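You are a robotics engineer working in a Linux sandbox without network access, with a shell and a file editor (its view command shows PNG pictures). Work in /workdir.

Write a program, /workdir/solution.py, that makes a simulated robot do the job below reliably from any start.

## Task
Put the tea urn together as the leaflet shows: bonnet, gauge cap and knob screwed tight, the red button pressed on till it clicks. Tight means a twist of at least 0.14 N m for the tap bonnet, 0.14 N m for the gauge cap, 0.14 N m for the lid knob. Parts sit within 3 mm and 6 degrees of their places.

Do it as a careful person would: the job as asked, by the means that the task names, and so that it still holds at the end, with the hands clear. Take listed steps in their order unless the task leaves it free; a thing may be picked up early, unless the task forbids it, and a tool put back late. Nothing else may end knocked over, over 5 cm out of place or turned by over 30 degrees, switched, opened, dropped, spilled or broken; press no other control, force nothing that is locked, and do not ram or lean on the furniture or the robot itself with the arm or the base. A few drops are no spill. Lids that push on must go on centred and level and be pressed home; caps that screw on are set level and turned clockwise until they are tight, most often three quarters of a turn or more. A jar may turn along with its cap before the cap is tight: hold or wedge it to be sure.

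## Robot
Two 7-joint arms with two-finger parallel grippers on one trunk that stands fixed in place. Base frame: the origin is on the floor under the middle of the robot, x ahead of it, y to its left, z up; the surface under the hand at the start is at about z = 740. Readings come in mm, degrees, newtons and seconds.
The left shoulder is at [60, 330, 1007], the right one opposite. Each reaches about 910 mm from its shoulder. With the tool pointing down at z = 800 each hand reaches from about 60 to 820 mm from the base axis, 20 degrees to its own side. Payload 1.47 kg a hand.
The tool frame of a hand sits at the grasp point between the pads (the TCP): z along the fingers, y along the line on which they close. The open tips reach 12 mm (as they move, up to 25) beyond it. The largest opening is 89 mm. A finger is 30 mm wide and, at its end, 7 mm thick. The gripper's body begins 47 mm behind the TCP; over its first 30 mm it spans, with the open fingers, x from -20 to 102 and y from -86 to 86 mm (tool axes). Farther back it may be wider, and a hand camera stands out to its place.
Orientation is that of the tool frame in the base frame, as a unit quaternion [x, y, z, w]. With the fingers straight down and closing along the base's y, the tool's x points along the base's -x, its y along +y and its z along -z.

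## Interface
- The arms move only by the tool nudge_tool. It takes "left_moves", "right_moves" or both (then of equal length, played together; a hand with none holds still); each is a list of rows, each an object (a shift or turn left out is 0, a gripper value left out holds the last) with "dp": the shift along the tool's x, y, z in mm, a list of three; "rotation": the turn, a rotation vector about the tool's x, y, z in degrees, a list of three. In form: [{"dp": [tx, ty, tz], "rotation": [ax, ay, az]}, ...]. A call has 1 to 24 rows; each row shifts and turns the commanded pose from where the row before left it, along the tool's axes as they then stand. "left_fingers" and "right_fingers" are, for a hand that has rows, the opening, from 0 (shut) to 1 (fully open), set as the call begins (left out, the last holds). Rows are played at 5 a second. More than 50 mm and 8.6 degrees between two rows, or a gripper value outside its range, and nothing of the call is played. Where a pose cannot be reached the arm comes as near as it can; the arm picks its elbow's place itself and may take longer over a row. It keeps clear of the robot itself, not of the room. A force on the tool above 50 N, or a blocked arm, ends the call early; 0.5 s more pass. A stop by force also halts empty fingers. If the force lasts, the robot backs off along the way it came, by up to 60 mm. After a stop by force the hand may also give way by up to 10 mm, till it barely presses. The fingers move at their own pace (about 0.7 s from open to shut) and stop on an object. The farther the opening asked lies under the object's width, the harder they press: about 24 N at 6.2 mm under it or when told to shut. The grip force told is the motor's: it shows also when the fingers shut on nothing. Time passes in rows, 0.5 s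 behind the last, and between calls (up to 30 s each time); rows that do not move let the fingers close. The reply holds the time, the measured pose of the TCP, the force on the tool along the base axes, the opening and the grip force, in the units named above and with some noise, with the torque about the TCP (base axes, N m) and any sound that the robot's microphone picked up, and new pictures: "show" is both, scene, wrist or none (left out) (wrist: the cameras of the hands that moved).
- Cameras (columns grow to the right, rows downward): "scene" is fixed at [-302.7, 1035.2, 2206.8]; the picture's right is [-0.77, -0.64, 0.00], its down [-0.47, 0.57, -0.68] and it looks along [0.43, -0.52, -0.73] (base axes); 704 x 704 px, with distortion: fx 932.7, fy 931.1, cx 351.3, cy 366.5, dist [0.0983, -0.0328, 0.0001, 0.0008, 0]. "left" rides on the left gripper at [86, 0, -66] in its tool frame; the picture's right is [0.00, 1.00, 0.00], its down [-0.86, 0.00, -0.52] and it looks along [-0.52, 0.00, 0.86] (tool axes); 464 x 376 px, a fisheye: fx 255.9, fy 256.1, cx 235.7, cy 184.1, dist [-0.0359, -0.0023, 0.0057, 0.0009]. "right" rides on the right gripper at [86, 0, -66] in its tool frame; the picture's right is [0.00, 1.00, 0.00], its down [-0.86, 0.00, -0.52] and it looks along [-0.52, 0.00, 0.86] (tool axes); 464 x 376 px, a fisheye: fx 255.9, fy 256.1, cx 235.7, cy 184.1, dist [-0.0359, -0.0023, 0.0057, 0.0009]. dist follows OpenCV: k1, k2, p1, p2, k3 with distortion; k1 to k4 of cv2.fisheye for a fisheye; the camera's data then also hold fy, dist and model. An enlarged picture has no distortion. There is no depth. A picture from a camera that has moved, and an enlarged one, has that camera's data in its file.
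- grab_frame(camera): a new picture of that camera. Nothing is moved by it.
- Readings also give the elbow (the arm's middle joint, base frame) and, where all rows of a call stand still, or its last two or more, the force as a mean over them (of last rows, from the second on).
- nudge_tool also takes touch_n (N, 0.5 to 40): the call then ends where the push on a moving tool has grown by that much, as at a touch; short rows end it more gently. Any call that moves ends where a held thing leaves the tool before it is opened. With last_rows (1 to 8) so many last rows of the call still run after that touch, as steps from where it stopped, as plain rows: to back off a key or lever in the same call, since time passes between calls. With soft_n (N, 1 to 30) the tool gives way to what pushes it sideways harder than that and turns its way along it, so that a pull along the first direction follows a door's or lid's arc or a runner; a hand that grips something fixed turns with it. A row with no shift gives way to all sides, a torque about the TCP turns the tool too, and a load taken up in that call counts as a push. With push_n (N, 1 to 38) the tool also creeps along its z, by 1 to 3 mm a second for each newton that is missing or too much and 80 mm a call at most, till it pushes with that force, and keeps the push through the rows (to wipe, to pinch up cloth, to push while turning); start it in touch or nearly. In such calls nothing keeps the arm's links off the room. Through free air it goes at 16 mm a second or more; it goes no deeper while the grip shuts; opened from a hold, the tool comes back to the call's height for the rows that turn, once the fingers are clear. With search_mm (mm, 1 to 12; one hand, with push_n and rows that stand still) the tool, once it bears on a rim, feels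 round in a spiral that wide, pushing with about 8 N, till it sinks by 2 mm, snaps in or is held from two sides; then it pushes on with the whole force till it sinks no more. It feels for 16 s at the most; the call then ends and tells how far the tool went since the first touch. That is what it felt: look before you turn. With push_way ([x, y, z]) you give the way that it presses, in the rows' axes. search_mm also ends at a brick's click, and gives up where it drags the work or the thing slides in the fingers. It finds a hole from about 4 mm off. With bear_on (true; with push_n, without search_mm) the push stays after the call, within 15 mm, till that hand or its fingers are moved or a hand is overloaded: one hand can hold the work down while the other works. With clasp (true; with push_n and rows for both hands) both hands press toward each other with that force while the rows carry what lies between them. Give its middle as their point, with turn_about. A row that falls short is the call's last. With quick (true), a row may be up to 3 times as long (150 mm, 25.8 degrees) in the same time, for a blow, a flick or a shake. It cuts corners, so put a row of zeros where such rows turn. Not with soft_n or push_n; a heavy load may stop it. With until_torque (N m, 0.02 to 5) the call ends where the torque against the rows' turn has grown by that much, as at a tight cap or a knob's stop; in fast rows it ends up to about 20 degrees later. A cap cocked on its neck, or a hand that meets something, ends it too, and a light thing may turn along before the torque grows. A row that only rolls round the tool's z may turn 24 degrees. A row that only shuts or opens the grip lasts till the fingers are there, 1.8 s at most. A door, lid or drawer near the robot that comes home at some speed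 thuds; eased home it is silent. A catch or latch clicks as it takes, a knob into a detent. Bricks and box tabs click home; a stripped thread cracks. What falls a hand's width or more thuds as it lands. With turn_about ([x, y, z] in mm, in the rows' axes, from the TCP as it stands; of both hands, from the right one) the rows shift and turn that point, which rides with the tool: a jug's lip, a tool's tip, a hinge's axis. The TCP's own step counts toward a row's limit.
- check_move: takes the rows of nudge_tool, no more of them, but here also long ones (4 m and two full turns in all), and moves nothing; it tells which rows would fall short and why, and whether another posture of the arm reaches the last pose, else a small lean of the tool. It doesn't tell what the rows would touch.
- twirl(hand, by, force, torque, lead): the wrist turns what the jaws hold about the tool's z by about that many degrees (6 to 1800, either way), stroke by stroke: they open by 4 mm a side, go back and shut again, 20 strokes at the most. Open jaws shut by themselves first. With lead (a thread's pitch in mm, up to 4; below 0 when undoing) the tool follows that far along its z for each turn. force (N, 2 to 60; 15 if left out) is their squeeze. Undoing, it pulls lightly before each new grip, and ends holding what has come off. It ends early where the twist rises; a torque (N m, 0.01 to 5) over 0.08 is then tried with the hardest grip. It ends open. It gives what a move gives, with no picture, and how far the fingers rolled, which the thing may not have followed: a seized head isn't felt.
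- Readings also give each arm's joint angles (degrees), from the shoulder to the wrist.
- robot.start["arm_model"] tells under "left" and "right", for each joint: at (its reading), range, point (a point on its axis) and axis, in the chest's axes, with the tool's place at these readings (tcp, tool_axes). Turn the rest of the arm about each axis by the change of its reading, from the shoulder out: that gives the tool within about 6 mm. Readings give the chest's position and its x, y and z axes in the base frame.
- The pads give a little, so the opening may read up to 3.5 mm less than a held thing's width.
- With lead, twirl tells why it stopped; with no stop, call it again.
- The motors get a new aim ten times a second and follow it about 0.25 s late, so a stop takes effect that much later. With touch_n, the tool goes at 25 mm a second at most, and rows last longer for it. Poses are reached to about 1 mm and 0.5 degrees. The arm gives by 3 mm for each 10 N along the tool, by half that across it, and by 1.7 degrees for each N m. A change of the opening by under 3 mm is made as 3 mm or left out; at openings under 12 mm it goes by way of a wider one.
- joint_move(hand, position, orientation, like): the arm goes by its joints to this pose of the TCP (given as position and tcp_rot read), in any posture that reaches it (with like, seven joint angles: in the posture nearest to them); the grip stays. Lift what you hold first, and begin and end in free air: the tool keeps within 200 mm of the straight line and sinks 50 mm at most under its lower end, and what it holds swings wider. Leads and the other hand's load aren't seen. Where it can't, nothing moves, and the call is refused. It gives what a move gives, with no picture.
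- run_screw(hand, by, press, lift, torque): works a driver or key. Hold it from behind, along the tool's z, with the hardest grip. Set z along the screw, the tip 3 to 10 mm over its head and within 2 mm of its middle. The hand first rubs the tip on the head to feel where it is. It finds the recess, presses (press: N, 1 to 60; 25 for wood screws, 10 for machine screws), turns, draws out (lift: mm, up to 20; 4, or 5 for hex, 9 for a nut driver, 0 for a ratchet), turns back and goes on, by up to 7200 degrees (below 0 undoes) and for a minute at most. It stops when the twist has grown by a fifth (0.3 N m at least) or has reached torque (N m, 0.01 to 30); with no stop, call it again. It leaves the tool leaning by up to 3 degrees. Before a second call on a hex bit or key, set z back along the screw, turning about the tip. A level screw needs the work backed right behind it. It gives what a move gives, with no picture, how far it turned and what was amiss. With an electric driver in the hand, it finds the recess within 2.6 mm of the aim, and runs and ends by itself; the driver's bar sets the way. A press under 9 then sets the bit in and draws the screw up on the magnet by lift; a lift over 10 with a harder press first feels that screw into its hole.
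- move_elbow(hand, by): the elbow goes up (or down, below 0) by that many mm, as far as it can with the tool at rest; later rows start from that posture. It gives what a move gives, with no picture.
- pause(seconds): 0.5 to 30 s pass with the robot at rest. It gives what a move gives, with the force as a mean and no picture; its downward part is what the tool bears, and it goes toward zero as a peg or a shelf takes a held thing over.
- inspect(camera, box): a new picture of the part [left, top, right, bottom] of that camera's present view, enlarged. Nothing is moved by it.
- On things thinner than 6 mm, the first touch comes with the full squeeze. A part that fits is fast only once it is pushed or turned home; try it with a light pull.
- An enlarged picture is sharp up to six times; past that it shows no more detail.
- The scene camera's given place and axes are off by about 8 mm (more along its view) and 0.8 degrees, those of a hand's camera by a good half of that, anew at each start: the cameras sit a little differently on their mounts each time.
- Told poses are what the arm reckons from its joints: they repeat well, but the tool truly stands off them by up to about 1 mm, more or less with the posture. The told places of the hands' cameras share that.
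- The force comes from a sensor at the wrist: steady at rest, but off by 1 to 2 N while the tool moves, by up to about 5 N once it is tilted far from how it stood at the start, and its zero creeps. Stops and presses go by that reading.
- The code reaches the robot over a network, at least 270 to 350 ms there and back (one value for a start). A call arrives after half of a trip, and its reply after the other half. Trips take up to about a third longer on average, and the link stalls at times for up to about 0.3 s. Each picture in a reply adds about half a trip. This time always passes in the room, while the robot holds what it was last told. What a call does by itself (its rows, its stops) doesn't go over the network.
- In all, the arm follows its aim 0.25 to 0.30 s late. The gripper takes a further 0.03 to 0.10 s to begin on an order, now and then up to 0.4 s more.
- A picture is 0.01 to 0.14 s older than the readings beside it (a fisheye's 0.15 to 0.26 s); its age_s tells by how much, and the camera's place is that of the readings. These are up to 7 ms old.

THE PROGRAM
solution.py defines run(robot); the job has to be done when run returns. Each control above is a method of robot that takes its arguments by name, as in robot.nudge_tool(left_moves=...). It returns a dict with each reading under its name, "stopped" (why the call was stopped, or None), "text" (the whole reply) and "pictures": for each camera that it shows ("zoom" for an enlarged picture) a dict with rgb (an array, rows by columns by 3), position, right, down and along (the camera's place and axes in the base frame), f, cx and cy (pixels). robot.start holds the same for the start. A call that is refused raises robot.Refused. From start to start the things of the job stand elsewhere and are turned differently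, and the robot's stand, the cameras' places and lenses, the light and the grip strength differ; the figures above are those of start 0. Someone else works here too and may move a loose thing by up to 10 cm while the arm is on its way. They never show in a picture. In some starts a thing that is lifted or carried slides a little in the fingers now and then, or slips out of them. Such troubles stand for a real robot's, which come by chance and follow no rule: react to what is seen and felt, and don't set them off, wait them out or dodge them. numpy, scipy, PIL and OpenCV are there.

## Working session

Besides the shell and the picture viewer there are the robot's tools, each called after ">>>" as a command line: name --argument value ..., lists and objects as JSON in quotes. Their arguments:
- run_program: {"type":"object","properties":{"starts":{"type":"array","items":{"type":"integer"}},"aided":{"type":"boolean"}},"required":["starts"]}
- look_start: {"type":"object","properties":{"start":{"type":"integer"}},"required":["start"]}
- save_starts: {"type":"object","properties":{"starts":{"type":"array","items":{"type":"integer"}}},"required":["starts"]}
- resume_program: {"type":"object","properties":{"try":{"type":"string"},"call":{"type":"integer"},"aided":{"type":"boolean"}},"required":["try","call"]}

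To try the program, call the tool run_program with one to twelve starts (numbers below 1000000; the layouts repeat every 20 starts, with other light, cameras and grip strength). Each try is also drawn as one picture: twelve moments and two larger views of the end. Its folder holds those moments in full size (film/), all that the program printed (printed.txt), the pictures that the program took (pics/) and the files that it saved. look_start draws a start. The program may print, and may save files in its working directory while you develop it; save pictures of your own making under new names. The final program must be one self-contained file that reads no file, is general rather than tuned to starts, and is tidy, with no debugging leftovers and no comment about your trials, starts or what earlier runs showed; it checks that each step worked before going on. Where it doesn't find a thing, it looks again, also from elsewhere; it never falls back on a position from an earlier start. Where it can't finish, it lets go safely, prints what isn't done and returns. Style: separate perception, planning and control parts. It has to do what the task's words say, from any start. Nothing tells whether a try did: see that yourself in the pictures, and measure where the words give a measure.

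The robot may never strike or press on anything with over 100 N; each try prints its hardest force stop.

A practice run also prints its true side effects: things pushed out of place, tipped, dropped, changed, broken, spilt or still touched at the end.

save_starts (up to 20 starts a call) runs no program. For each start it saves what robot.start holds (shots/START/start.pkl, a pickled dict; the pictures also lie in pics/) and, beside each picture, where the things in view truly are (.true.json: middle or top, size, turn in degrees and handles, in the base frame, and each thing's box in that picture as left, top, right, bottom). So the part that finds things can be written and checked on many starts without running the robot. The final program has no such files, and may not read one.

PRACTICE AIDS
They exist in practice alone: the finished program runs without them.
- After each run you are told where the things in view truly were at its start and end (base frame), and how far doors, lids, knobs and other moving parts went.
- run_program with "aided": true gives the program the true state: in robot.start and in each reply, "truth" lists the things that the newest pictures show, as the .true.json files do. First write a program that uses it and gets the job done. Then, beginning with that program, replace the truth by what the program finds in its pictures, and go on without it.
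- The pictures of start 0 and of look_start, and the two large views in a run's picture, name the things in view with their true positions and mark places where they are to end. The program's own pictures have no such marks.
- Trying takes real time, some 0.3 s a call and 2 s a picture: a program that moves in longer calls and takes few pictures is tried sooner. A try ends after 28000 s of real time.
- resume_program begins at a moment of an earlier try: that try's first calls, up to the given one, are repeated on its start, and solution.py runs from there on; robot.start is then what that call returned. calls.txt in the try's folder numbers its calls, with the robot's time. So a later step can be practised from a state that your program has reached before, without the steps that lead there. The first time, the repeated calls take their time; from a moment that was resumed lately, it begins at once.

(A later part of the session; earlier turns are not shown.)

```bash
cd /workdir && cat src/50_job.py
```

```text
# ======================================================================================
# The job
# ======================================================================================

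# Where a hand looks the table over from: how far ahead, how far to its own side, how high, and its yaw.
OVERVIEW = [(325, 205, 330, 0), (440, 120, 330, 90), (620, 120, 330, 90), (685, 300, 330, 180), (620, 520, 330, 270), (415, 520, 330, 270)]
STATIONS = {"left": np.array(OVERVIEW), "right": np.array([*OVERVIEW, (520, 0, 390, 0), (400, 0, 390, 0)])}
DETOURS = [(0, 0, 0, 0), (-35, -35, 0, 20), (-20, 45, 0, 35)]
# Where it looks at the urn from to learn how its camera sits: how far ahead of the urn, and its yaw.
AROUND_URN = [(-90, 0), (-20, 0), (0, 90), (0, 180)]
SURE, LIKELY = 0.75, 0.62   # shares of a part's edges that show in a close look
MOVES, FAILURES = 16, 7   # how often one part may be gone for, and how often that may go wrong


class Job:
    """Finds the urn and its parts, and fits one part after the other."""

    def __init__(self, robot):
        self.hands = {side: Hand(robot, side) for side in ("right", "left")}
        self.arms = {side: hand.arm for side, hand in self.hands.items()}
        self.hand = self.hands["right"]
        bases = [(ARM_BASE, shift(*arm.shoulder[:2], TABLE)) for arm in self.arms.values()]
        self.room = Room([(PLATFORM, shift(z=TABLE)), *bases])
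        self.calibrated = set()
        self.backdrop = None
        self.misses = []     # parts, each with a pose at which a close look didn't show it
        self.grip = None
        self.origin = None   # where the held part was taken from

    # Looking around

    def park(self, hand):
        hand.travel(self.room, shift(290, 520 * hand.arm.sign, 1110) @ attitude(90 * hand.arm.sign))

    def call_on(self, side):
        """The hand of this side, with the other one out of its way."""
        for hand in self.hands.values():
            if hand.side != side:
                self.park(hand)
        self.hand = self.hands[side]
        return self.hand

    def look_from(self, stations):
        """Views from these places and yaws, or from as near to them as the arm gets."""
        hand, views = self.hand, []
        for place, yaw in stations:
            pose = within_reach(hand.arm, shift(*place) @ attitude(yaw * hand.arm.sign))
            if pose is not None:
                hand.travel(self.room, pose, opening=FULL_OPENING)
                hand.rest()
                views.append(hand.frame())
        return views

    def find_urn(self, overview):
        """Finds the urn and, from it, how the camera of the working hand sits."""
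        room = self.room
        urn = find_rim(overview, (250, -350), (850, 350), 4.0) if room.urn is None else room.urn
        views = self.look_from((apply(urn, (ahead, ahead / 3, 345)), yaw) for ahead, yaw in AROUND_URN)
        mount, urn, support = calibrate(views, urn)
        log('cal', place_of(mount), rotation_of(mount), place_of(urn), yaw_of(urn), support)
        if support < 0.62:
            raise Trouble("the urn's edges don't show clearly")
        self.hand.mount, room.urn = mount, urn if room.urn is None else blend(room.urn, urn, 0.5)
        self.calibrated.add(self.hand.side)

    def survey(self, detour):
        """Looks the table over with both hands and notes where the parts stand whose place isn't known."""
        room, views = self.room, []
        for side in sorted(self.hands, key=lambda side: side != self.hand.side):
            hand = self.call_on(side)
            overview = self.look_from(((x, y * hand.arm.sign, TABLE + z), yaw) for x, y, z, yaw in STATIONS[side] + detour)
            if side not in self.calibrated:
                self.find_urn(overview)
            for view in overview:
                view.pose = view.told @ hand.mount
                view.blockers += room.blockers()
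            views += overview
        chart = Chart(views, (100, -760), (940, 720), 1.5)
        wanted = [part for part in PARTS if part not in room.fitted and part not in room.loose]
        if GAUGE_TUBE in wanted:
            room.holder = None
        found = find_parts(chart, wanted, room.things(), self.misses)
        room.loose.update(found)
        if GAUGE_TUBE in found:
            room.holder = found[GAUGE_TUBE] @ shift(z=-GAUGE_TUBE.stands)
        clutter, room.brink = chart.unknown(room.things())
        room.clutter = clutter.shared_with(room.clutter)
        if self.backdrop is None:
            self.backdrop = chart.backdrop(room.things())
        return chart

    def examine(self, part, place):
        """Looks at a place on the table from several sides. Tells how the part may lie there, and how surely it does."""
        room, size, views, place = self.room, part.shape.size, [], self.room.ground_at(place)
        side, looks = plan_looks(self.arms, room, place, 85 + 0.8 * size)
        for tool in looks:
            self.call_on(side).travel(room, tool, opening=FULL_OPENING)
            self.hand.rest()
            views.append(self.hand.close_up(place + circle(0.7 * size + 25, 0)[:, :3]))
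            views[-1].blockers += room.around(place)
        pose, support = find_lying(views, part, place) if views else (None, 0.0)
        if support < SURE:
            self.misses.append((part, shift(*place)))
            if views and clearance(room.things(), apply(pose, part.skin), 1.0) < -2.5:
                return pose, 0.0
        return pose, support

    def look_for(self, part, places):
        """Notes the part at the first of these places where it surely lies, or else at the likeliest. Tells whether it did."""
        best = LIKELY
        for place in places:
            pose, support = self.examine(part, place)
            if support > best:
                best, likeliest = support, pose
            if best > SURE:
                break
        if best > LIKELY:
            self.room.loose[part] = likeliest
        return best > LIKELY

    def search(self, part):
        """Finds a part that isn't where it was. What was taken for another part may turn out to be this one."""
        room = self.room
        for detour in DETOURS:
            chart = self.survey(detour)
            guesses = [place_of(room.loose.pop(part)) - part.stands * UP] if part in room.loose else []
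            between, on_top = ([place for place in places if room.is_open(place)]
                               for places in chart.newcomers(self.backdrop, room.things(), room.blockers()))
            log('search', part.name, guesses, between, on_top)
            if self.look_for(part, [*between[:1], *guesses, *on_top[:1], *between[1:3], *on_top[1:2]]):
                return
            if detour is not DETOURS[-1]:
                room.loose.clear()
        raise Impasse(f"the {part.name} is not to be seen on the table")

    def locate(self, part):
        """The part's pose by a close look, or None if it isn't where it was last seen."""
        expected, view = self.room.loose[part], self.hand.frame()
        view.blockers += self.room.around(place_of(expected), part)
        seen, support = refine([view], part.shape, expected, (3, 3, 0, 0, 0, 4 * part.oblong))
        confirmed = any(missed is part and norm(place_of(pose) - place_of(expected)) < 10 for missed, pose in self.misses)
        if support > (0.22 if confirmed else 0.35):
            return seen
        self.misses.append((part, expected))
        return None

    # Taking and setting down

    def approach(self, part, choice):
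        """Brings a hand over the part. Gives the plan for it, with its grasp set right by a close look if it stands."""
        room = self.room
        for _ in range(3):
            plans = plan_part(self.arms, room, part)
            if not plans:
                del room.loose[part]
                raise Trouble(f"no hand can take the {part.name} where it is")
            plan, expected = plans[choice % len(plans)], room.loose[part]
            log('plan', part.name, plan.side, 'pitch %.0f -> %.0f' % (180 - tilt_of(plan.grasp), 180 - tilt_of(plan.release)), 'yaw %.0f -> %.0f' % (wrap(yaw_of(plan.grasp) + 180), wrap(yaw_of(plan.release) + 180)), 'risk %.0f cost %.0f' % (plan.risk, plan.cost), 'tilt %.0f' % tilt_of(expected), 'final' if plan.final else ('to', place_of(plan.release @ inverse(plan.in_part)), round(tilt_of(plan.release @ inverse(plan.in_part)))))
            self.call_on(plan.side).travel(room, shift(z=start_height(part, expected)) @ plan.grasp, opening=plan.opening)
            seen = self.locate(part) if is_upright(expected) else expected
            if seen is None:
                del room.loose[part]
                raise Trouble(f"the {part.name} is not where it was seen")
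            room.loose[part] = seen
            if mismatch(expected, seen) < 7:
                break
        return replace(plan, grasp=seen @ inverse(expected) @ plan.grasp)

    def pick(self, part, plan):
        hand, pose = self.hand, self.room.loose[part]
        if is_upright(pose):
            above = shift(z=part.height - part.floor + 10) @ plan.grasp
            hand.probe(line(hand.aim, above, 5) + line(above, plan.grasp, 4), 4.0)
        else:
            del self.room.loose[part]
            hand.sink_to(plan.grasp, 4)
        if mismatch(hand.pose, plan.grasp) > 2.5:
            raise Trouble(f"the fingers didn't get down beside the {part.name}")
        hand.set_fingers(0)
        log('   gap', hand.gap, hand.squeeze, hand.force)
        held = inverse(hand.pose) @ plan.grasp @ inverse(plan.in_part)
        held[1, 3] = inverse(plan.in_part)[1, 3]
        self.grip = Grip(hand, part, held, plan.width if plan.final or plan.play == PLAY else hand.gap + 1)
        self.grip.make_sure()
        self.origin = self.grip.pose
        self.room.loose.pop(part, None)
        hand.rise_to(hand.aim[2, 3] + start_height(part, pose))

    def set_down(self, pose):
        """Lets the held part go at this pose, on the table or in its holder, and notes how it comes to rest."""
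        grip, hand, part, room = self.grip, self.hand, self.grip.part, self.room
        stays_upright = is_upright(self.origin) and is_upright(pose)
        in_holder = stays_upright and room.holder is not None and norm((pose - room.holder)[:2, 3]) < 15
        above = shift(z=(look_height(part) if stays_upright else SIDE_RISE) + 40 * in_holder) @ grip.tool_for(pose)
        hand.carry(room, above, grip.load)
        grip.make_sure()
        if in_holder:
            grip.pass_gate(yaw_of(pose), np.array([*pose[:2, 3], TABLE + HOLDER_TOP]), part.stands, part.stands - 6)
        else:
            hand.sink_to(shift(z=-3) @ grip.tool_for(pose), 11)
        rests = shift(*grip.pose[:2, 3], TABLE + part.stands * in_holder) @ turn(z=yaw_of(pose))
        middle = np.array([*apply(grip.pose, (0, 0, part.height / 2))[:2], TABLE])
        log('   set down', place_of(grip.pose), hand.stopped, hand.force)
        grip.let_go(3.5)
        grip.let_go(PLAY if stays_upright else SIDE_PLAY)
        self.grip = None
        hand.rise_to(above[2, 3])
        if stays_upright:
            room.loose[part] = rests
        else:
            self.look_for(part, [middle])

    # Fitting

    def line_up(self):
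        """Looks at the held part and at its gates. Gives the points where the two will meet."""
        grip, hand, part, room = self.grip, self.hand, self.grip.part, self.room
        edges = [apply(room.urn @ shift(*gate.place), gate.shape.outline(500 * UP)[:, :3]) for gate in part.gates]
        view = hand.close_up(np.vstack([apply(grip.pose, part.skin), *edges]))
        grip.make_sure()
        pose = find_in_hand(view, part, grip.pose, hand.pose)
        if pose is None:
            raise Trouble(f"the {part.name} doesn't sit in the fingers as it was taken")
        pads = apply(inverse(grip.held), (0, 0, 15))
        askew = shift(*-apply(inverse(hand.pose) @ pose, pads)[1] * hand.pose[:3, 1])   # the pads centre it, so the camera is off
        view.pose, pose = askew @ view.pose, askew @ pose
        hand.mount = blend(hand.mount, inverse(view.told) @ view.pose, 0.5)
        slid, grip.held = mismatch(grip.pose, pose), inverse(hand.pose) @ pose
        log('   askew', place_of(askew), 'slid %.1f' % slid)
        if slid > 9:
            raise Trouble(f"the {part.name} has slid in the fingers")
        view.blockers += [(part.shape, pose), (URN, room.urn)]
        view.blockers += [(other.shape, room.site(other)) for other in room.fitted if other.site != part.gates[0].place]
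        points = []
        for gate in part.gates:
            expected = room.urn @ shift(*gate.place)
            seen, support = refine([view], gate.shape, expected, (2, 2, 0, 0, 0, 0))
            off = (support > 0.4) * place_of(seen - expected)
            points.append(apply(room.urn, (*part.site[:2], gate.level)) + off)
            if not any(gate.place):   # a feature of the urn itself, which may have slid a little
                room.urn = shift(*off / 2) @ room.urn
        return points

    def seat(self, hover, facing):
        """Brings the held part from where it hovers down onto its seat."""
        grip, hand, part = self.grip, self.hand, self.grip.part
        hand.move(hover, 20)
        points = self.line_up()
        if part is DRIP_PAN:
            points[0] -= 8 * self.room.urn[:3, 0]
        hand.move(grip.tool_for(foot_pose(facing, points[0], part.over)), 15)
        hand.sounds.clear()
        if part is DRIP_GRID:
            grip.hinge_in(facing, points[0])
        else:
            grip.lower(facing, points)
        if grip.foot > part.rest + 3:
            grip.press(8)
        if abs(grip.foot - part.rest) > 3.5:
            raise Trouble(f"the {part.name} rests {grip.foot - part.rest:.0f} mm above its seat")
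        if part.oblong:
            grip.slide_to(self.room.site(part))
        elif part.snaps:
            grip.snap_on()
        elif part.thread:
            Screwing(grip, self.room).run()

    def fit(self, plan):
        """Takes the held part to its site, makes it fast and looks whether it stays there."""
        grip, hand, part = self.grip, self.hand, self.grip.part
        hover, mishap = hover_pose(part, plan.release), None
        hand.carry(self.room, shift(*part.entry) @ hover, grip.load)
        try:
            self.seat(hover, yaw_of(plan.release @ inverse(plan.in_part)))
        except Trouble as trouble:
            mishap = trouble
        stuck = mishap is not None and grip.holds and grip.is_fast()
        if mishap is None or stuck or not grip.holds:
            grip.let_go()
            self.grip = None
        hand.rise_to(hand.aim[2, 3] + part.over - grip.foot)
        if part.oblong:
            hand.move(shift(*part.entry) @ hover, 20)
        if stuck and part.fastens:
            raise Impasse(str(mishap))
        if self.grip is not None:
            raise mishap
        self.check(part, mishap)

    def look_at_site(self, part):
        """The pose of the part at its site, or None if it shows there neither from where the hand is nor from higher up."""
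        hand, site = self.hand, self.room.site(part)
        for rise in 0, 25:
            hand.rise_to(hand.aim[2, 3] + rise)
            view = hand.close_up(apply(site, part.skin))
            view.blockers += self.room.fixed()
            seen, support = refine([view], part.shape, site, (1.5, 1.5, 3, 0, 0, 2 * part.oblong))
            log('CHECK', part.name, place_of(inverse(site) @ seen), '%.2f' % support)
            if support > 0.3:
                return seen
        return None

    def check(self, part, mishap):
        """Counts the part as fitted if it shows in its place. One that has to be made fast can't have fallen into it."""
        seen = self.look_at_site(part)
        if seen is None:
            raise mishap or Trouble(f"the {part.name} doesn't show at its site")
        off = place_of(seen - self.room.site(part))
        if norm(off) > 5.5 or (mishap and part.fastens):
            if part.fastens and not mishap:
                raise Impasse(f"the {part.name} is fast {norm(off):.0f} mm from its place")
            self.room.loose[part] = seen
            raise mishap or Trouble(f"the {part.name} lies {norm(off):.0f} mm from its place")
        self.room.fitted.append(part)

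    def recover(self):
        """Puts back what the hand still holds, or else opens it."""
        hand, grip = self.hand, self.grip
        if grip is not None and grip.holds:
            for pose in [self.origin, *free_spots(self.room, grip.part)[:3]]:
                try:
                    return self.set_down(pose)
                except Trouble as trouble:
                    print(f"{grip.part.name}: {trouble}")
                    if not grip.holds:
                        break
        if hand.squeeze > 8:
            hand.set_fingers(hand.gap + 10)
        self.grip = None

    def work_on(self, part):
        failures = 0
        for _ in range(MOVES):
            try:
                if part not in self.room.loose:
                    self.search(part)
                plan = self.approach(part, failures // 2)
                self.pick(part, plan)
                if plan.final:
                    return self.fit(plan)
                self.set_down(plan.release @ inverse(plan.in_part))
            except Trouble as trouble:
                print(f"{part.name}: {trouble}")
                log('TROUBLE', part.name, trouble)
                self.recover()
                failures += 1
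                if failures == FAILURES:
                    break
        raise Impasse(f"the {part.name} could not be fitted")

    def take_stock(self):
        """Finds the urn and the parts, from other places again if the first look doesn't do."""
        for hand in self.hands.values():
            hand.rise_to(TABLE + 390)
        for detour in DETOURS:
            try:
                return self.survey(detour)
            except Trouble as trouble:
                print(f"Looking around: {trouble}")
        raise Impasse("the urn is not to be seen")

    def assemble(self):
        self.take_stock()
        for part in PARTS:
            self.work_on(part)

    def finish(self):
        for hand in self.hands.values():
            self.park(hand)


def run(robot):
    job = Job(robot)
    for stage in job.assemble, job.finish:
        try:
            stage()
        except (Trouble, Impasse) as reason:
            print(f"Stopped: {reason}.")
    left = [part.name for part in PARTS if part not in job.room.fitted]
    print(f"Not done: {', '.join(left)}." if left else "The urn is put together.")
```

```bash
cd /workdir && cat src/10_models.py
```

```text
# ======================================================================================
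# Models: the urn, its parts and the hand
# ======================================================================================

TABLE = 740.0

# The urn's frame lies on the table under the middle of its body; the tap points along -x.
TAP, GAUGE, MIDDLE = (-140.0, 0.0), (0.0, -110.0), (0.0, 0.0)
TAP_TOP, GAUGE_TOP, SOCKET_TOP, RIM_TOP, LEDGE = 145.0, 256.0, 125.0, 251.0, 232.5


def both(span):
    return span, (-span[1], -span[0])


def mouth(outer, inner, top, depth, at=MIDDLE):
    wall = Tube(outer, top - depth, top, inner, at)
    return Shape([wall], [circle(outer, top, at), circle(inner, top, at)], [wall])


def hub_disc(radius, height):
    hub = Tube(9, 3, height, 5)
    return Shape([Tube(radius, 0, 3, 5), hub], [circle(radius, 3), circle(9, height), circle(5, height)], [hub])


PLATE = Shape(
    [Block((-186, 85), (-84, 84), (0, 6))] + [Block((-178, -101), y, (6, 12)) for y in both((29.9, 34))],
    [segment((-186, -84, z), (-186, 84, z)) for z in (0, 6)]
    + [segment((-186, y, 6), (-60, y, 6)) for y in (-84, 84)])
RAILS = Shape(
    PLATE.solids,
    PLATE.edges[1:] + [segment((-178, y, 11.6), (-101, y, 11.6)) for y in (-34, -30, 30, 34)]
    + [uprights([-178.2], (-34.2, -29.8, 29.8, 34.2), (7, 11))])
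TAP_MOUTH = mouth(12.6, 9.9, TAP_TOP, 17, TAP)
GAUGE_MOUTH = mouth(10.5, 7.9, GAUGE_TOP, 16, GAUGE)
GAUGE_SOCKET = mouth(10.5, 7.9, SOCKET_TOP, 16, GAUGE)
RIM = Shape([Tube(83.5, 228, RIM_TOP, 81), Tube(83.5, 228, LEDGE, 72)], [circle(83.5, RIM_TOP), circle(72, LEDGE)])
BODY = Shape(
    [*RIM.solids, Tube(75, 0, 110), Tube(75, 110, LEDGE, 72),
     Tube(12.6, 112, TAP_TOP, 9.9, TAP), Tube(6, 98, 112, 0, TAP), Block((-130, -70), (-7, 7), (116, 130)),
     Tube(10.5, 236, GAUGE_TOP, 7.9, GAUGE), Block((-5, 5), (-100, -82), (238, 247)),
     Tube(10.5, 103, SOCKET_TOP, 7.9, GAUGE), Block((-4, 4), (-100, -72), (110, 120))])
URN = Shape([*PLATE.solids, *BODY.solids], [*PLATE.edges, *RIM.edges, *TAP_MOUTH.edges, *GAUGE_MOUTH.edges])

PAN = Shape(
    [Block((-37.4, 37.4), (-27.9, 27.9), (0, 3))]
    + [Block(x, (-27.9, 27.9), (0, 20)) for x in both((34.5, 37.4))]
    + [Block((-37.4, 37.4), y, (0, 20)) for y in both((25, 27.9))],
    [rectangle((-37.4, 37.4), (-27.9, 27.9), z) for z in (0, 20)] + [rectangle((-34.5, 34.5), (-25, 25), 20)])
GRID = Shape(
    [Block((-33.5, 33.5), (-24, 24), (11, 14))]
    + [Block((-33.5, 33.5), y, (0, 14)) for y in both((21, 24))]
    + [Block(x, (-8, 8), (14, 27)) for x in both((29.5, 33.5))],
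    [rectangle((-33.5, 33.5), (-24, 24), 14)] + [rectangle(x, (-8, 8), 27) for x in both((29.5, 33.5))]
    + [rectangle((-33.5, 33.5), y, 0) for y in both((21, 24))]
    + [segment((x, -21, 11), (x, 21, 11)) for x in (-33.5, 33.5)]
    + [uprights((-33.5, 33.5), (-24, -21, 21, 24), (0, 12)), uprights((-33, -29.5, 29.5, 33), (-8, 8), (15, 27))])
PLUNGER = Shape([Puck(8.2, 0, 12, 0.1), Puck(4.05, 11, 46, 1.4, open_below=True)])
SPRING = Shape([Puck(7.05, 0.3, 12.5, 0.1)])
BONNET = Shape([Puck(16.9, 0, 16.3, 2)], [circle(4.7, 16.3)])
BUTTON = Shape([Puck(10.9, 0, 14, 1.6)])
GLASS = Shape([Tube(6, 0, 155, 3)], [circle(6, 155), circle(3.2, 155), circle(6, 0)], [Tube(6, 0, 155)])
HOLDER_TOP = 35.0
HOLDER = Shape([Block((-25, 25), (-25, 25), (0, HOLDER_TOP))], [rectangle((-25, 25), (-25, 25), HOLDER_TOP)])
CAP = Shape([Puck(15, 0, 27.8, 1.3)])
STEM = Shape([Tube(25, 0, 5), Tube(13, 52, 55), Tube(4.5, 0, 118), Tube(3, 0, 122)],
             [circle(25, 5), circle(13, 55), circle(3, 122)], [Tube(4.5, 12, 52), Tube(4.5, 55, 118)])
BASKET = Shape([Tube(55, 0, 45, 53), Tube(55, 0, 3.5, 5)], [circle(55, 45), circle(4.9, 3.5), circle(55, 0)])
RING = Shape([Tube(79.5, 0, 10, 72)], [circle(radius, z) for radius in (72, 79.5) for z in (0, 10)])
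LID = Shape([Tube(79.7, 0, 3), Tube(40, 0, 14), Tube(10, 0, 29), Tube(2.5, 0, 39)],
            [circle(79.7, 3), circle(10, 29), circle(2.5, 39)], [Tube(10, 19, 29), Tube(2.5, 29, 39)])
KNOB = Shape([Puck(18, 0, 22, 2)])

# The upper ends of fitted parts that others go over, in the parts' own frames.
PLUNGER_TIP = Shape([Puck(4.05, 28, 46, 1.4, open_below=True)])
STEM_TIP = Shape([Tube(4.5, 100, 118), Tube(3, 100, 122)], [circle(3, 122)], [Tube(4.5, 104, 118)])
STUD = Shape(LID.solids[2:], LID.edges[1:], LID.rounds)


@dataclass(frozen=True)
class Gate:
    """Something that a part has to pass on its way down."""
    shape: Shape
    level: float                    # how high the part's foot is when the two meet
    place: tuple = (0.0, 0.0, 0.0)  # of the shape, in the urn's frame


@dataclass(frozen=True, eq=False)
class Part:
    """A part of the urn. Its frame lies in the middle of its foot."""
    name: str
    shape: Shape
    site: tuple            # where its foot belongs, in the urn's frame
    gates: tuple
    width: float           # what the pads take between them
    floor: float           # how far down on it the finger tips may reach
    pitches: tuple         # how far the hand may lean while it holds it
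    grips: tuple = ((0.0, 0.0),)
    oblong: bool = False
    colour: str = None     # for telling it from things of like shape
    stands: float = 0.0    # height of its foot above the table while it waits
    drop: float = 0.0      # how far above its site the fingers have to let it go
    snaps: bool = False
    thread: float = 0.0    # how far it sinks as it is screwed on
    lead: float = 2.0      # how far it sinks with each turn
    push: float = 4.0      # how hard it is pressed down as it is tightened
    aside: float = 0.0     # how far it is held aside so that it doesn't hide its gates
    tilts: tuple = (0,)    # how it may lie after a fall, turned about its x
    leans: tuple = ()      # how it may also come to jam in its holder or lean on it
    marks: list = ()       # more edges, which tell these ways apart
    waist: float = None    # where along its z it is held to be turned upright
    either_way: bool = False   # its two ends are alike

    @cached_property
    def skin(self):
        return self.shape.skin()

    @cached_property
    def all_round(self):
        return replace(self.shape, edges=[*self.shape.edges, *self.marks])

    def lying(self, tilt, roll=0):
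        """Its pose on a level ground, turned about x and then y, its middle over the origin."""
        pose = turn(y=roll) @ turn(x=tilt) @ shift(z=-self.height / 2)
        jammed = max(self.stands, HOLDER_TOP - 180 / tilt) if self.stands and 0 < tilt < 45 else 0.0
        return shift(z=jammed - apply(pose, self.skin)[:, 2].min()) @ pose

    @property
    def propped(self):
        """Tilts and rolls with which it may lean on something."""
        rolls = [(tilt, 22) for tilt in (0, 180)] if self.oblong else []
        return rolls + [(tilt + more, 0) for tilt in self.tilts for more in (-22, 22) if 0 < tilt + more < 180]

    @cached_property
    def girth(self):
        """How wide it is along its x at the waist."""
        skin = self.shape.skin(1.5)
        return float(np.ptp(skin[abs(skin[:, 2] - self.waist) < 1, 0]))

    @property
    def tipping(self):
        """The tilt from which it would surely still fall back onto its foot."""
        return 0.6 * math.degrees(math.atan2(self.skin[:, 1].max(), self.height / 2))

    @property
    def fastens(self):
        return bool(self.thread) or self.snaps

    @property
    def sign(self):
        """The shape that it is found by on the table."""
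        return HOLDER if self.stands else self.shape

    @property
    def radius(self):
        return float(np.hypot(*self.skin[:, :2].T).max())

    @property
    def height(self):
        return float(self.skin[:, 2].max())

    @property
    def rest(self):
        """How high its foot is at the end of the way down."""
        return self.site[2] + self.drop + self.thread

    @property
    def hover(self):
        """Where it is held, from its site, while the hand looks at both."""
        foot = 290 if self.aside else max(54, self.gates[0].level + 12 + 0.4 * self.radius)
        return np.array([-30.0 * self.oblong, 0, foot - self.site[2]])

    @property
    def over(self):
        """How high its foot is as it comes in over its site."""
        return max(self.gates[0].level, RIM_TOP if self.aside else 0) + 11

    @property
    def entry(self):
        """From where the hand comes to that place: the pan and its grid go in under the tap."""
        return np.array([-32.0 * self.oblong, 0, 0])


PAN_SITE, PLUNGER_SITE, STEM_SITE, LID_SITE = (*TAP, 6), (*TAP, 122), (*MIDDLE, 110), (*MIDDLE, 242.7)
OVER_STEM, INTO_RIM = (Gate(STEM_TIP, 232, STEM_SITE),), (Gate(RIM, RIM_TOP),)
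LEANING, ANY_LEAN, TUMBLING = (10, 18), (0, 12, 24), (0, 90, 180)
PARTS = [
    Part("drip pan", PAN, PAN_SITE, (Gate(RAILS, 12.5),),
         width=56, floor=9, pitches=(32,), grips=((-29, 0),), oblong=True,
         tilts=TUMBLING, marks=[uprights((-37.4, 37.4), (-27.9, 27.9), (0, 20))], waist=10),
    Part("drip grid", GRID, (*TAP, 10), (Gate(PAN, 26, PAN_SITE),),
         width=16, floor=18.3, pitches=(28,), grips=((-31.5, 0),), oblong=True,
         tilts=(*TUMBLING, 141), marks=[segment((-33.5, y, 11), (33.5, y, 11)) for y in (-21, 21)], waist=13),
    Part("tap plunger", PLUNGER, PLUNGER_SITE, (Gate(TAP_MOUTH, TAP_TOP),),
         width=8, floor=30, pitches=LEANING,
         tilts=(0, 97), waist=28),
    Part("tap spring", SPRING, (*TAP, 134), (Gate(PLUNGER_TIP, 168, PLUNGER_SITE),),
         width=14, floor=5, pitches=LEANING, drop=8,
         tilts=(0, 90), marks=[circle(5.4, z) for z in (0.3, 12.5)] + [circle(7.05, z) for z in (2.5, 5, 7.5, 10)], waist=6.4,
         either_way=True),
    Part("tap bonnet", BONNET, (*TAP, 136), (Gate(PLUNGER_TIP, 156, PLUNGER_SITE), Gate(TAP_MOUTH, TAP_TOP)),
         width=34, floor=2.5, pitches=LEANING, colour="black", thread=6,
         tilts=TUMBLING, marks=[circle(12.9, 0)], waist=8),
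    Part("red tap button", BUTTON, (*TAP, 159), (Gate(PLUNGER_TIP, 168, PLUNGER_SITE),),
         width=22, floor=3, pitches=LEANING, colour="red", snaps=True,
         tilts=TUMBLING, marks=[circle(4.2, 0)], waist=7),
    Part("gauge tube", GLASS, (*GAUGE, 116), (Gate(GAUGE_MOUTH, GAUGE_TOP), Gate(GAUGE_SOCKET, SOCKET_TOP)),
         width=12, floor=141, pitches=(*ANY_LEAN, 36), stands=5, drop=3,
         tilts=(0, 90), leans=(5, 10, 15, 20, 101, 106, 112), marks=[circle(3.2, 0)], waist=151.5, either_way=True),
    Part("gauge cap", CAP, (*GAUGE, 248), (Gate(GAUGE_MOUTH, GAUGE_TOP + 0.4),),
         width=30, floor=12, pitches=ANY_LEAN, colour="blue", thread=6,
         tilts=TUMBLING, marks=[circle(10.9, 0)], waist=14),
    Part("pump stem", STEM, STEM_SITE, INTO_RIM,
         width=9, floor=100, pitches=ANY_LEAN,
         tilts=(0, 100), marks=[circle(25, 0), circle(13, 52)], waist=85),
    Part("leaf basket", BASKET, (*MIDDLE, 165), OVER_STEM,
         width=5, floor=34, pitches=(0,), grips=((0, 53), (0, -53)), drop=15, aside=60),
    Part("white filter disc", hub_disc(49, 32), (*MIDDLE, 169), OVER_STEM,
         width=18, floor=17, pitches=(0, 12), aside=55),
    Part("water spreader", hub_disc(57, 16), (*MIDDLE, 210), OVER_STEM,
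         width=18, floor=5, pitches=(0, 12), aside=60),
    Part("sealing ring", RING, (*MIDDLE, LEDGE), INTO_RIM,
         width=9, floor=5, pitches=(0,), grips=((0, 75), (0, -75)), drop=15),
    Part("urn lid", LID, LID_SITE, INTO_RIM,
         width=20, floor=19, pitches=(0, 12), aside=35),
    Part("lid knob", KNOB, (*MIDDLE, 271.5), (Gate(STUD, 281.5, LID_SITE),),
         width=36, floor=5, pitches=ANY_LEAN, colour="black", thread=5, lead=1.25, push=14,
         tilts=TUMBLING, marks=[circle(3.1, 0)], waist=11),
]
(DRIP_PAN, DRIP_GRID, TAP_PLUNGER, TAP_SPRING, TAP_BONNET, TAP_BUTTON, GAUGE_TUBE, GAUGE_CAP, PUMP_STEM,
 LEAF_BASKET, FILTER_DISC, SPREADER, SEALING_RING, URN_LID, LID_KNOB) = PARTS

# The robot's own stand, from the table's level under its middle, and an arm's base under its shoulder.
PLATFORM = Shape([Block((-300, 155), (-700, 700), (-100, 0))])
ARM_BASE = Shape([Tube(85, 0, 340)])

FULL_OPENING = 88.8
PAD_HALF_WIDTH = 16.0


def tip_reach(gap):
    """How far the finger tips reach beyond the TCP: they swing on links 55 mm long."""
    return math.sqrt(55 ** 2 - (35.5 - (FULL_OPENING - gap) / 2) ** 2) - 30.0


def gripper_shape(gap):
    """The gripper, in the tool frame."""
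    tip, side = tip_reach(gap), gap / 2
    solids = [Block((-26, 26), (-51, 51), (-85, -47)), Block((-37, 37), (-51, 51), (-185, -85)),
              Block((-56, -32), (-17, 17), (-120, -83))]
    joint, knuckle = np.array([side + 11, tip - 47]), np.array([48 + 0.385 * gap, -44 - 0.34 * gap])
    solids += [Block((-16, 16), y, (tip - 41, tip)) for y in both((side, side + 7))]
    solids += [Block((-11, 11), y, (tip - 54, tip - 9)) for y in both((side, side + 14))]
    for share in np.linspace(0, 1, 4):
        y, z = joint + share * (knuckle - joint)
        solids += [Block((-10, 10), span, (z - 12, z + 7)) for span in both((y - 7, y + 7))]
    return Shape(solids)


def hand_shape(gap):
    """The gripper with its camera."""
    return Shape([*gripper_shape(gap).solids, Block((90, 110), (-13, 13), (-100, -67)), Block((37, 90), (-13, 13), (-125, -80))])
```

```bash
cd /workdir && cat src/30_planning.py | sed -n 1,330p
```

```text
# ======================================================================================
# Planning: postures, clearance and grasps
# ======================================================================================

SAFE = 22.0   # a grasp that costs more than this is near the end of the arm's reach or near other things
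PLAY, SIDE_PLAY, TIGHT_PLAY = 20.0, 11.0, 5.0   # how much wider the fingers open than a part that stands, lies, or is hemmed in
SIDE_RISE = CARRYING = 60.0   # how high a fallen part is lifted, and how high any part is carried at least


class Arm:
    """The kinematics of one arm, always with the elbow straight up."""

    def __init__(self, start, side):
        model = start["arm_model"][side]
        chest = shift(*start["chest position"])
        chest[:3, :3] = np.array(start["chest axes"], float).T
        self.sign = 1 if side == "left" else -1
        self.home, self.limits = np.array(model["at"]), np.array(model["range"])
        self.points, self.axes = apply(chest, model["point"]), unit(np.array(model["axis"]) @ chest[:3, :3].T)
        self.tool = shift(*apply(chest, model["tcp"]))
        self.tool[:3, :3] = Rotation.from_matrix(chest[:3, :3] @ np.array(model["tool_axes"]).T).as_matrix()
        self.shoulder = self.points[0]

    def forward(self, joints):
        """The tool's pose, and a point on each joint's axis with that axis."""
        turns = Rotation.from_rotvec(self.axes * np.radians(joints - self.home)[:, None]).as_matrix()
        chain, points, axes = np.eye(4), np.empty((7, 3)), np.empty((7, 3))
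        for i, (point, axis, link) in enumerate(zip(self.points, self.axes, turns)):
            points[i], axes[i] = chain[:3, :3] @ point + chain[:3, 3], chain[:3, :3] @ axis
            chain[:3, 3] += chain[:3, :3] @ (point - link @ point)
            chain[:3, :3] = chain[:3, :3] @ link
        return chain @ self.tool, points, axes

    def bearing(self, point):
        return math.degrees(math.atan2(point[1] - self.shoulder[1], point[0] - self.shoulder[0]))

    def solve(self, pose, margin=4.0, bend=0.0):
        """Joint angles for this pose of the tool, or None where it is near a limit or bends the elbow too little."""
        free = [0, 1, 3, 4, 5, 6]
        joints = np.array([-self.sign * self.bearing(place_of(pose)), 5, 0, 95, 0, 85, 0.0])
        tool, _, axes = self.forward(joints)
        joints[6] = math.degrees(math.atan2(np.cross(tool[:3, 0], pose[:3, 0]) @ axes[6], tool[:3, 0] @ pose[:3, 0]))
        for _ in range(25):
            tool, points, axes = self.forward(joints)
            miss = np.r_[(pose - tool)[:3, 3] / 300, cv2.Rodrigues(pose[:3, :3] @ tool[:3, :3].T)[0].ravel()]
            if norm(miss) < 1e-3:
                joints[6] = wrap(joints[6])
                spare = np.minimum(joints - self.limits[:, 0], self.limits[:, 1] - joints)
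                return joints if spare.min() > margin and joints[3] > max(24 + margin, bend) else None
            slopes = np.vstack([np.cross(axes, tool[:3, 3] - points).T / 300, axes.T])[:, free]
            step = np.degrees(np.linalg.solve(slopes.T @ slopes + 1e-3 * np.eye(6), slopes.T @ miss))
            joints[free] += step * min(1.0, 30 / abs(step).max())
        return None

    def arc(self, start, end, count=9):
        """Poses of the tool while the joints go straight from one posture to another."""
        return [self.forward(joints)[0] for joints in np.linspace(start, end, count)]

    def forearm(self, joints):
        """Middles of balls that cover the arm from the elbow to the gripper. The wrist sits in a fork on its outer side."""
        tool, points, axes = self.forward(joints)
        wrist, fork = points[5], 55 * self.sign * axes[5]
        back = axes[4] * np.sign(axes[4] @ (points[3] - wrist))
        corners = [points[3], wrist + 290 * back, wrist + 210 * back, wrist + 130 * back, wrist + 60 * back + fork,
                   wrist + fork, wrist - 0.15 * fork, *apply(tool, [(0, 0, -285), (0, 0, -215)])]
        return np.vstack([np.linspace(first, last, 3) for first, last in zip(corners, corners[1:])])

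    def strain(self, joints):
        """Grows as the arm comes near full stretch or the end of a joint's range, or folds onto its shoulder."""
        spare = np.minimum(joints - self.limits[:, 0], self.limits[:, 1] - joints)
        folded = joints[3] > 162 and abs(joints[4]) > 70
        return float(np.sum(np.maximum(0, 1 - spare / 30) ** 2) * 10 + max(0.0, 55 - joints[3]) / 2
                     + abs(joints[4]) / 15 + 40 * folded)


@dataclass
class Room:
    """What is known to stand where."""
    stand: list                                 # shapes and poses of the robot's own fixed parts
    urn: np.ndarray = None
    holder: np.ndarray = None
    loose: dict = field(default_factory=dict)   # part: pose
    fitted: list = field(default_factory=list)
    clutter: Ground = None                      # things that are no part of the job
    brink: Ground = None                        # the table's edges

    def site(self, part):
        return self.urn @ shift(*part.site)

    def ceiling(self):
        """Above this height the air is free everywhere."""
        return TABLE + 25 + max([270] + [part.site[2] + part.height for part in self.fitted])

    def fixed(self):
        """Shapes and poses of the urn, of the parts in it, and of the tube's holder."""
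        things = [(URN, self.urn), (HOLDER, self.holder), *((part.shape, self.site(part)) for part in self.fitted)]
        return [(shape, pose) for shape, pose in things if pose is not None]

    def blockers(self):
        """What hides the table and the urn's plate from view."""
        return [(BODY, self.urn), *((part.shape, self.site(part)) for part in self.fitted)]

    def things(self, but=None):
        return self.fixed() + [(part.shape, pose) for part, pose in self.loose.items() if part is not but]

    def around(self, point, but=None):
        """The things that may hide this point from a hand's camera."""
        return [(shape, pose) for shape, pose in self.things(but) if norm((place_of(pose) - point)[:2]) < shape.size + 80]

    def ground_at(self, point):
        """The point over this one that lies on the table or on something flat."""
        points = [np.array([*point[:2], TABLE + rise]) for rise in range(14)]
        return next((trial for trial in points if clearance(self.things(), trial[None] + 0.5 * UP, 1.0) > 0), points[0])

    def is_open(self, point):
        """Whether this point is on the table and clear of the clutter."""
        return min(self.clutter.distance(point[None]), self.brink.distance(point[None]) + 10) > 0

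    def crowding(self, points):
        """Grows as these points come near the clutter."""
        low = points[points[:, 2] < TABLE + 290]
        gaps = self.clutter.distance(low) + 0.22 * (low[:, 2] - TABLE)
        return (max(0.0, 45 - gaps.min(initial=45)) / 10) ** 2


def clearance(things, points, enough):
    """How far these points stay from the things; it tells no more than enough."""
    for shape, pose in things:
        near = points[np.linalg.norm(points - pose[:3, 3], axis=1) < shape.size + enough]
        if len(near):
            enough = min(enough, shape.distance(apply(inverse(pose), near)).min())
    return enough


def leeway(arm, room, joints, points, but):
    """How far the forearm and these points of the hand stay from all known things."""
    things = room.things(but)
    return min(clearance(things + room.stand, points, 30.0), clearance(things, arm.forearm(joints), 80.0) - 50)


@dataclass
class Plan:
    """How one hand takes a part and where it lets it go."""
    side: str
    width: float
    play: float              # by how much the fingers open wider than that as they come down
    in_part: np.ndarray
    grasp: np.ndarray
    release: np.ndarray
    risk: float              # the cost of taking the part
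    cost: float
    final: bool = True       # if not, the part is set down on the table, from where it can be taken better

    @property
    def opening(self):
        return min(FULL_OPENING, self.width + self.play)


def is_upright(pose):
    return tilt_of(pose) < 30


def tips_over(pitch):
    """The pose of the finger tips when they reach down to the origin. A leaning hand holds things nearer the pads' lower corner."""
    pad = np.clip(pitch / 2.5, -12, 12)
    return shift(z=(PAD_HALF_WIDTH - 2 - abs(pad)) * math.sin(math.radians(abs(pitch)))) @ attitude(0, pitch) @ shift(x=-pad)


def grasp_in_part(part, grip, pitch):
    """The tool's pose in the part's frame."""
    return shift(*grip, part.floor) @ tips_over(pitch) @ shift(z=-tip_reach(part.width))


def look_height(part):
    """How far above its grasp the hand stops to look at a part."""
    return part.height - part.floor + 22 + 0.6 * part.radius


def start_height(part, pose):
    """From how far above the hand comes straight down to a part at this pose."""
    return look_height(part) if is_upright(pose) else SIDE_RISE


def hover_pose(part, tool):
    """Where the hand holds a part to look at it and its gates, given the tool's pose with the part at its site."""
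    away = unit(-tool[:3, 0] * (1, 1, 0))
    return shift(*(part.hover + part.aside * away)) @ tool


def pose_cost(arm, room, tools, skin, part, margin):
    """The cost of the hand's way through these poses, the lowest first, or None if it can't be done."""
    postures = [arm.solve(tool, 8.0) for tool in tools]
    if any(joints is None or abs(postures[0][6] - joints[6]) > 90 for joints in postures):
        return None
    points = np.vstack([apply(tool, skin) for tool in tools])
    clear = leeway(arm, room, postures[0], points, part)
    if clear < margin:
        return None
    crowding = room.crowding(points) + room.crowding(arm.forearm(postures[0]) - 50 * UP)
    return max(map(arm.strain, postures)) + 60 / clear + abs(postures[0][6]) / 60 + crowding


def cheapest(arm, room, part, in_part, ways, skin, margin):
    """Cost and first pose of the best of these ways from which the hand can also rise with the part."""
    costs = [(pose_cost(arm, room, tools, skin, part, margin), tools) for tools in ways]
    body = np.vstack([skin, apply(inverse(in_part), part.skin)])
    for cost, tools in sorted((pair for pair in costs if pair[0] is not None), key=lambda pair: pair[0]):
        if way_up(arm, room, tools[-1], body, part):
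            return cost, tools[0]
    return None, None


def plan_release(arm, room, part, in_part):
    """The best pose of the tool with the part at its site."""
    skin = hand_shape(part.width + 8).skin(12)
    if part.oblong:
        yaws = [0]
    elif part.site[:2] == TAP:
        yaws = [arm.sign * yaw for yaw in (10, 25, 40)]
    else:
        yaws = range(0, 360, 20)
    tools = [room.site(part) @ turn(z=yaw) @ in_part for yaw in yaws]
    ways = [[*(shift(z=rise) @ tool for rise in np.linspace(part.drop, part.over - part.site[2], 3)),
             hover_pose(part, tool), shift(*part.entry) @ hover_pose(part, tool)] for tool in tools]
    return cheapest(arm, room, part, in_part, ways, skin[skin[:, 2] < -20], 0.5)


def plan_pick(arm, room, part, in_part, pose, step=15):
    """The best pose of the tool on the part where it stands at this pose."""
    skin = hand_shape(part.width + PLAY).skin(12)
    tools = [pose @ turn(z=yaw) @ in_part for yaw in range(0, 360, 180 if part.oblong else step)]
    ways = [[shift(z=rise) @ tool for rise in np.linspace(0, look_height(part) + 5, 3)] for tool in tools
            if apply(tool, skin)[:, 2].min() > TABLE + 0.6]
    return cheapest(arm, room, part, in_part, ways, skin, 4.0)


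def grasps(arms, part, pose, pitches):
    """Each hand that is near enough, with each way of holding the part and the cost of choosing these."""
    for (side, arm), pitch, grip in itertools.product(arms.items(), pitches, part.grips):
        beyond = -arm.sign * pose[1, 3]
        if beyond < 230 and norm(place_of(pose) - arm.shoulder) < 950:
            yield side, grasp_in_part(part, grip, pitch), abs(pitch) / (1.5 if part.thread else 3) + max(0.0, beyond) / 15


def plan_direct(arms, room, part, pose):
    """Ways to bring a part from this pose to its site, the best first."""
    plans = []
    for side, in_part, cost in grasps(arms, part, pose, part.pitches):
        risk, grasp = plan_pick(arms[side], room, part, in_part, pose)
        more, release = (None, None) if grasp is None else plan_release(arms[side], room, part, in_part)
        if release is not None:
            plans.append(Plan(side, part.width, PLAY, in_part, grasp, release, risk, risk + cost + more))
    return sorted(plans, key=lambda plan: plan.cost)


def free_places(room, part, radius):
    """Places on the open table with this much room round them, the handiest first."""
    places = np.array(list(itertools.product(range(280, 700, 20), range(-480, 481, 20), [TABLE])))
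    places = places[np.minimum(room.clutter.distance(places) - 25, room.brink.distance(places)) > radius + 15]
    things = room.things(part) + [(URN, room.urn @ shift(z=-200))]
    gaps = [shape.distance(apply(inverse(pose), places + height * UP)) for shape, pose in things for height in (3, 40)]
    spare = np.minimum(np.min(gaps, axis=0) - radius, 90)
    order = np.argsort(0.15 * abs(places[:, 1]) + 0.15 * abs(places[:, 0] - 450) - spare)
    chosen = []
    for place in places[order][spare[order] > 15]:
        if len(chosen) < 14 and all(norm(place - other) > 50 for other in chosen):
            chosen.append(place)
    return chosen


def is_free(room, part, points):
    """Whether these points of a part lie on the open table, with room round them."""
    edges = min(room.clutter.distance(points).min() - 25, room.brink.distance(points).min())
    return min(edges, clearance(room.things(part), points, 16.0)) > 15


def free_spots(room, part):
    """Poses on the open table at which a part could be stood, the handiest first."""
    yaws = range(0, 180, 30) if part.oblong else (0,)
    return [shift(*place) @ turn(z=yaw) for place in free_places(room, part, part.radius) for yaw in yaws]


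def plan_relay(arms, room, part):
    """Ways to set a part down where a hand can take it well, the best first."""
    pose, picks, plans = room.loose[part], [], []
    for side, in_part, cost in grasps(arms, part, pose, (0, 12, 24, 36, -12, -24, -36)):
        risk, grasp = plan_pick(arms[side], room, part, in_part, pose, 10)
        if grasp is not None:
            picks.append(Plan(side, part.width, PLAY, in_part, grasp, None, risk, risk + cost, final=False))
    for spot in free_spots(room, part) if picks else ():
        if not any(plan.risk < SAFE for plan in plan_direct(arms, room, part, spot)):
            continue
        for pick in picks:
            more, release = plan_pick(arms[pick.side], room, part, pick.in_part, spot)
            if release is not None and more < SAFE:
                plans.append(replace(pick, release=release, cost=pick.cost + more))
        if plans:
            break
    return sorted(plans, key=lambda plan: plan.cost)


@dataclass
class Hold:
    """A grasp on a part that has fallen, and the part's pose as it is let go over the origin."""
    cost: float
    width: float
    in_part: np.ndarray
    end: np.ndarray


def headroom(tool, corners):
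    """How much lower the hand could be before it comes too near the table."""
    return (apply(tool, corners)[:, 2] - TABLE - np.where(corners[:, 2] > -5, 0.6, 12.0)).min()


def side_hold(part, pose, spin, pitch, tilt):
    """A hold at the waist for taking a part at this pose and setting it down with this tilt.

    The less room the table leaves the fingers, the nearer to a corner of the pads the part is held.
    """
    tip, hand = tip_reach(part.girth), hand_shape(part.girth + 1)
    held = shift(z=part.waist) @ attitude(spin, pitch)
    end = turn(y=math.copysign(tilt, pitch)) @ turn(z=-spin) @ shift(z=-part.height / 2)
    end = shift(z=TABLE - apply(end, part.skin)[:, 2].min()) @ end
    corners = hand.skin(200)
    first, last = (headroom(where @ held, corners) for where in (pose, end))
    holds = []
    for aside, depth in itertools.product(range(-12, 13, 2), (3, 5, 8, 12)):
```

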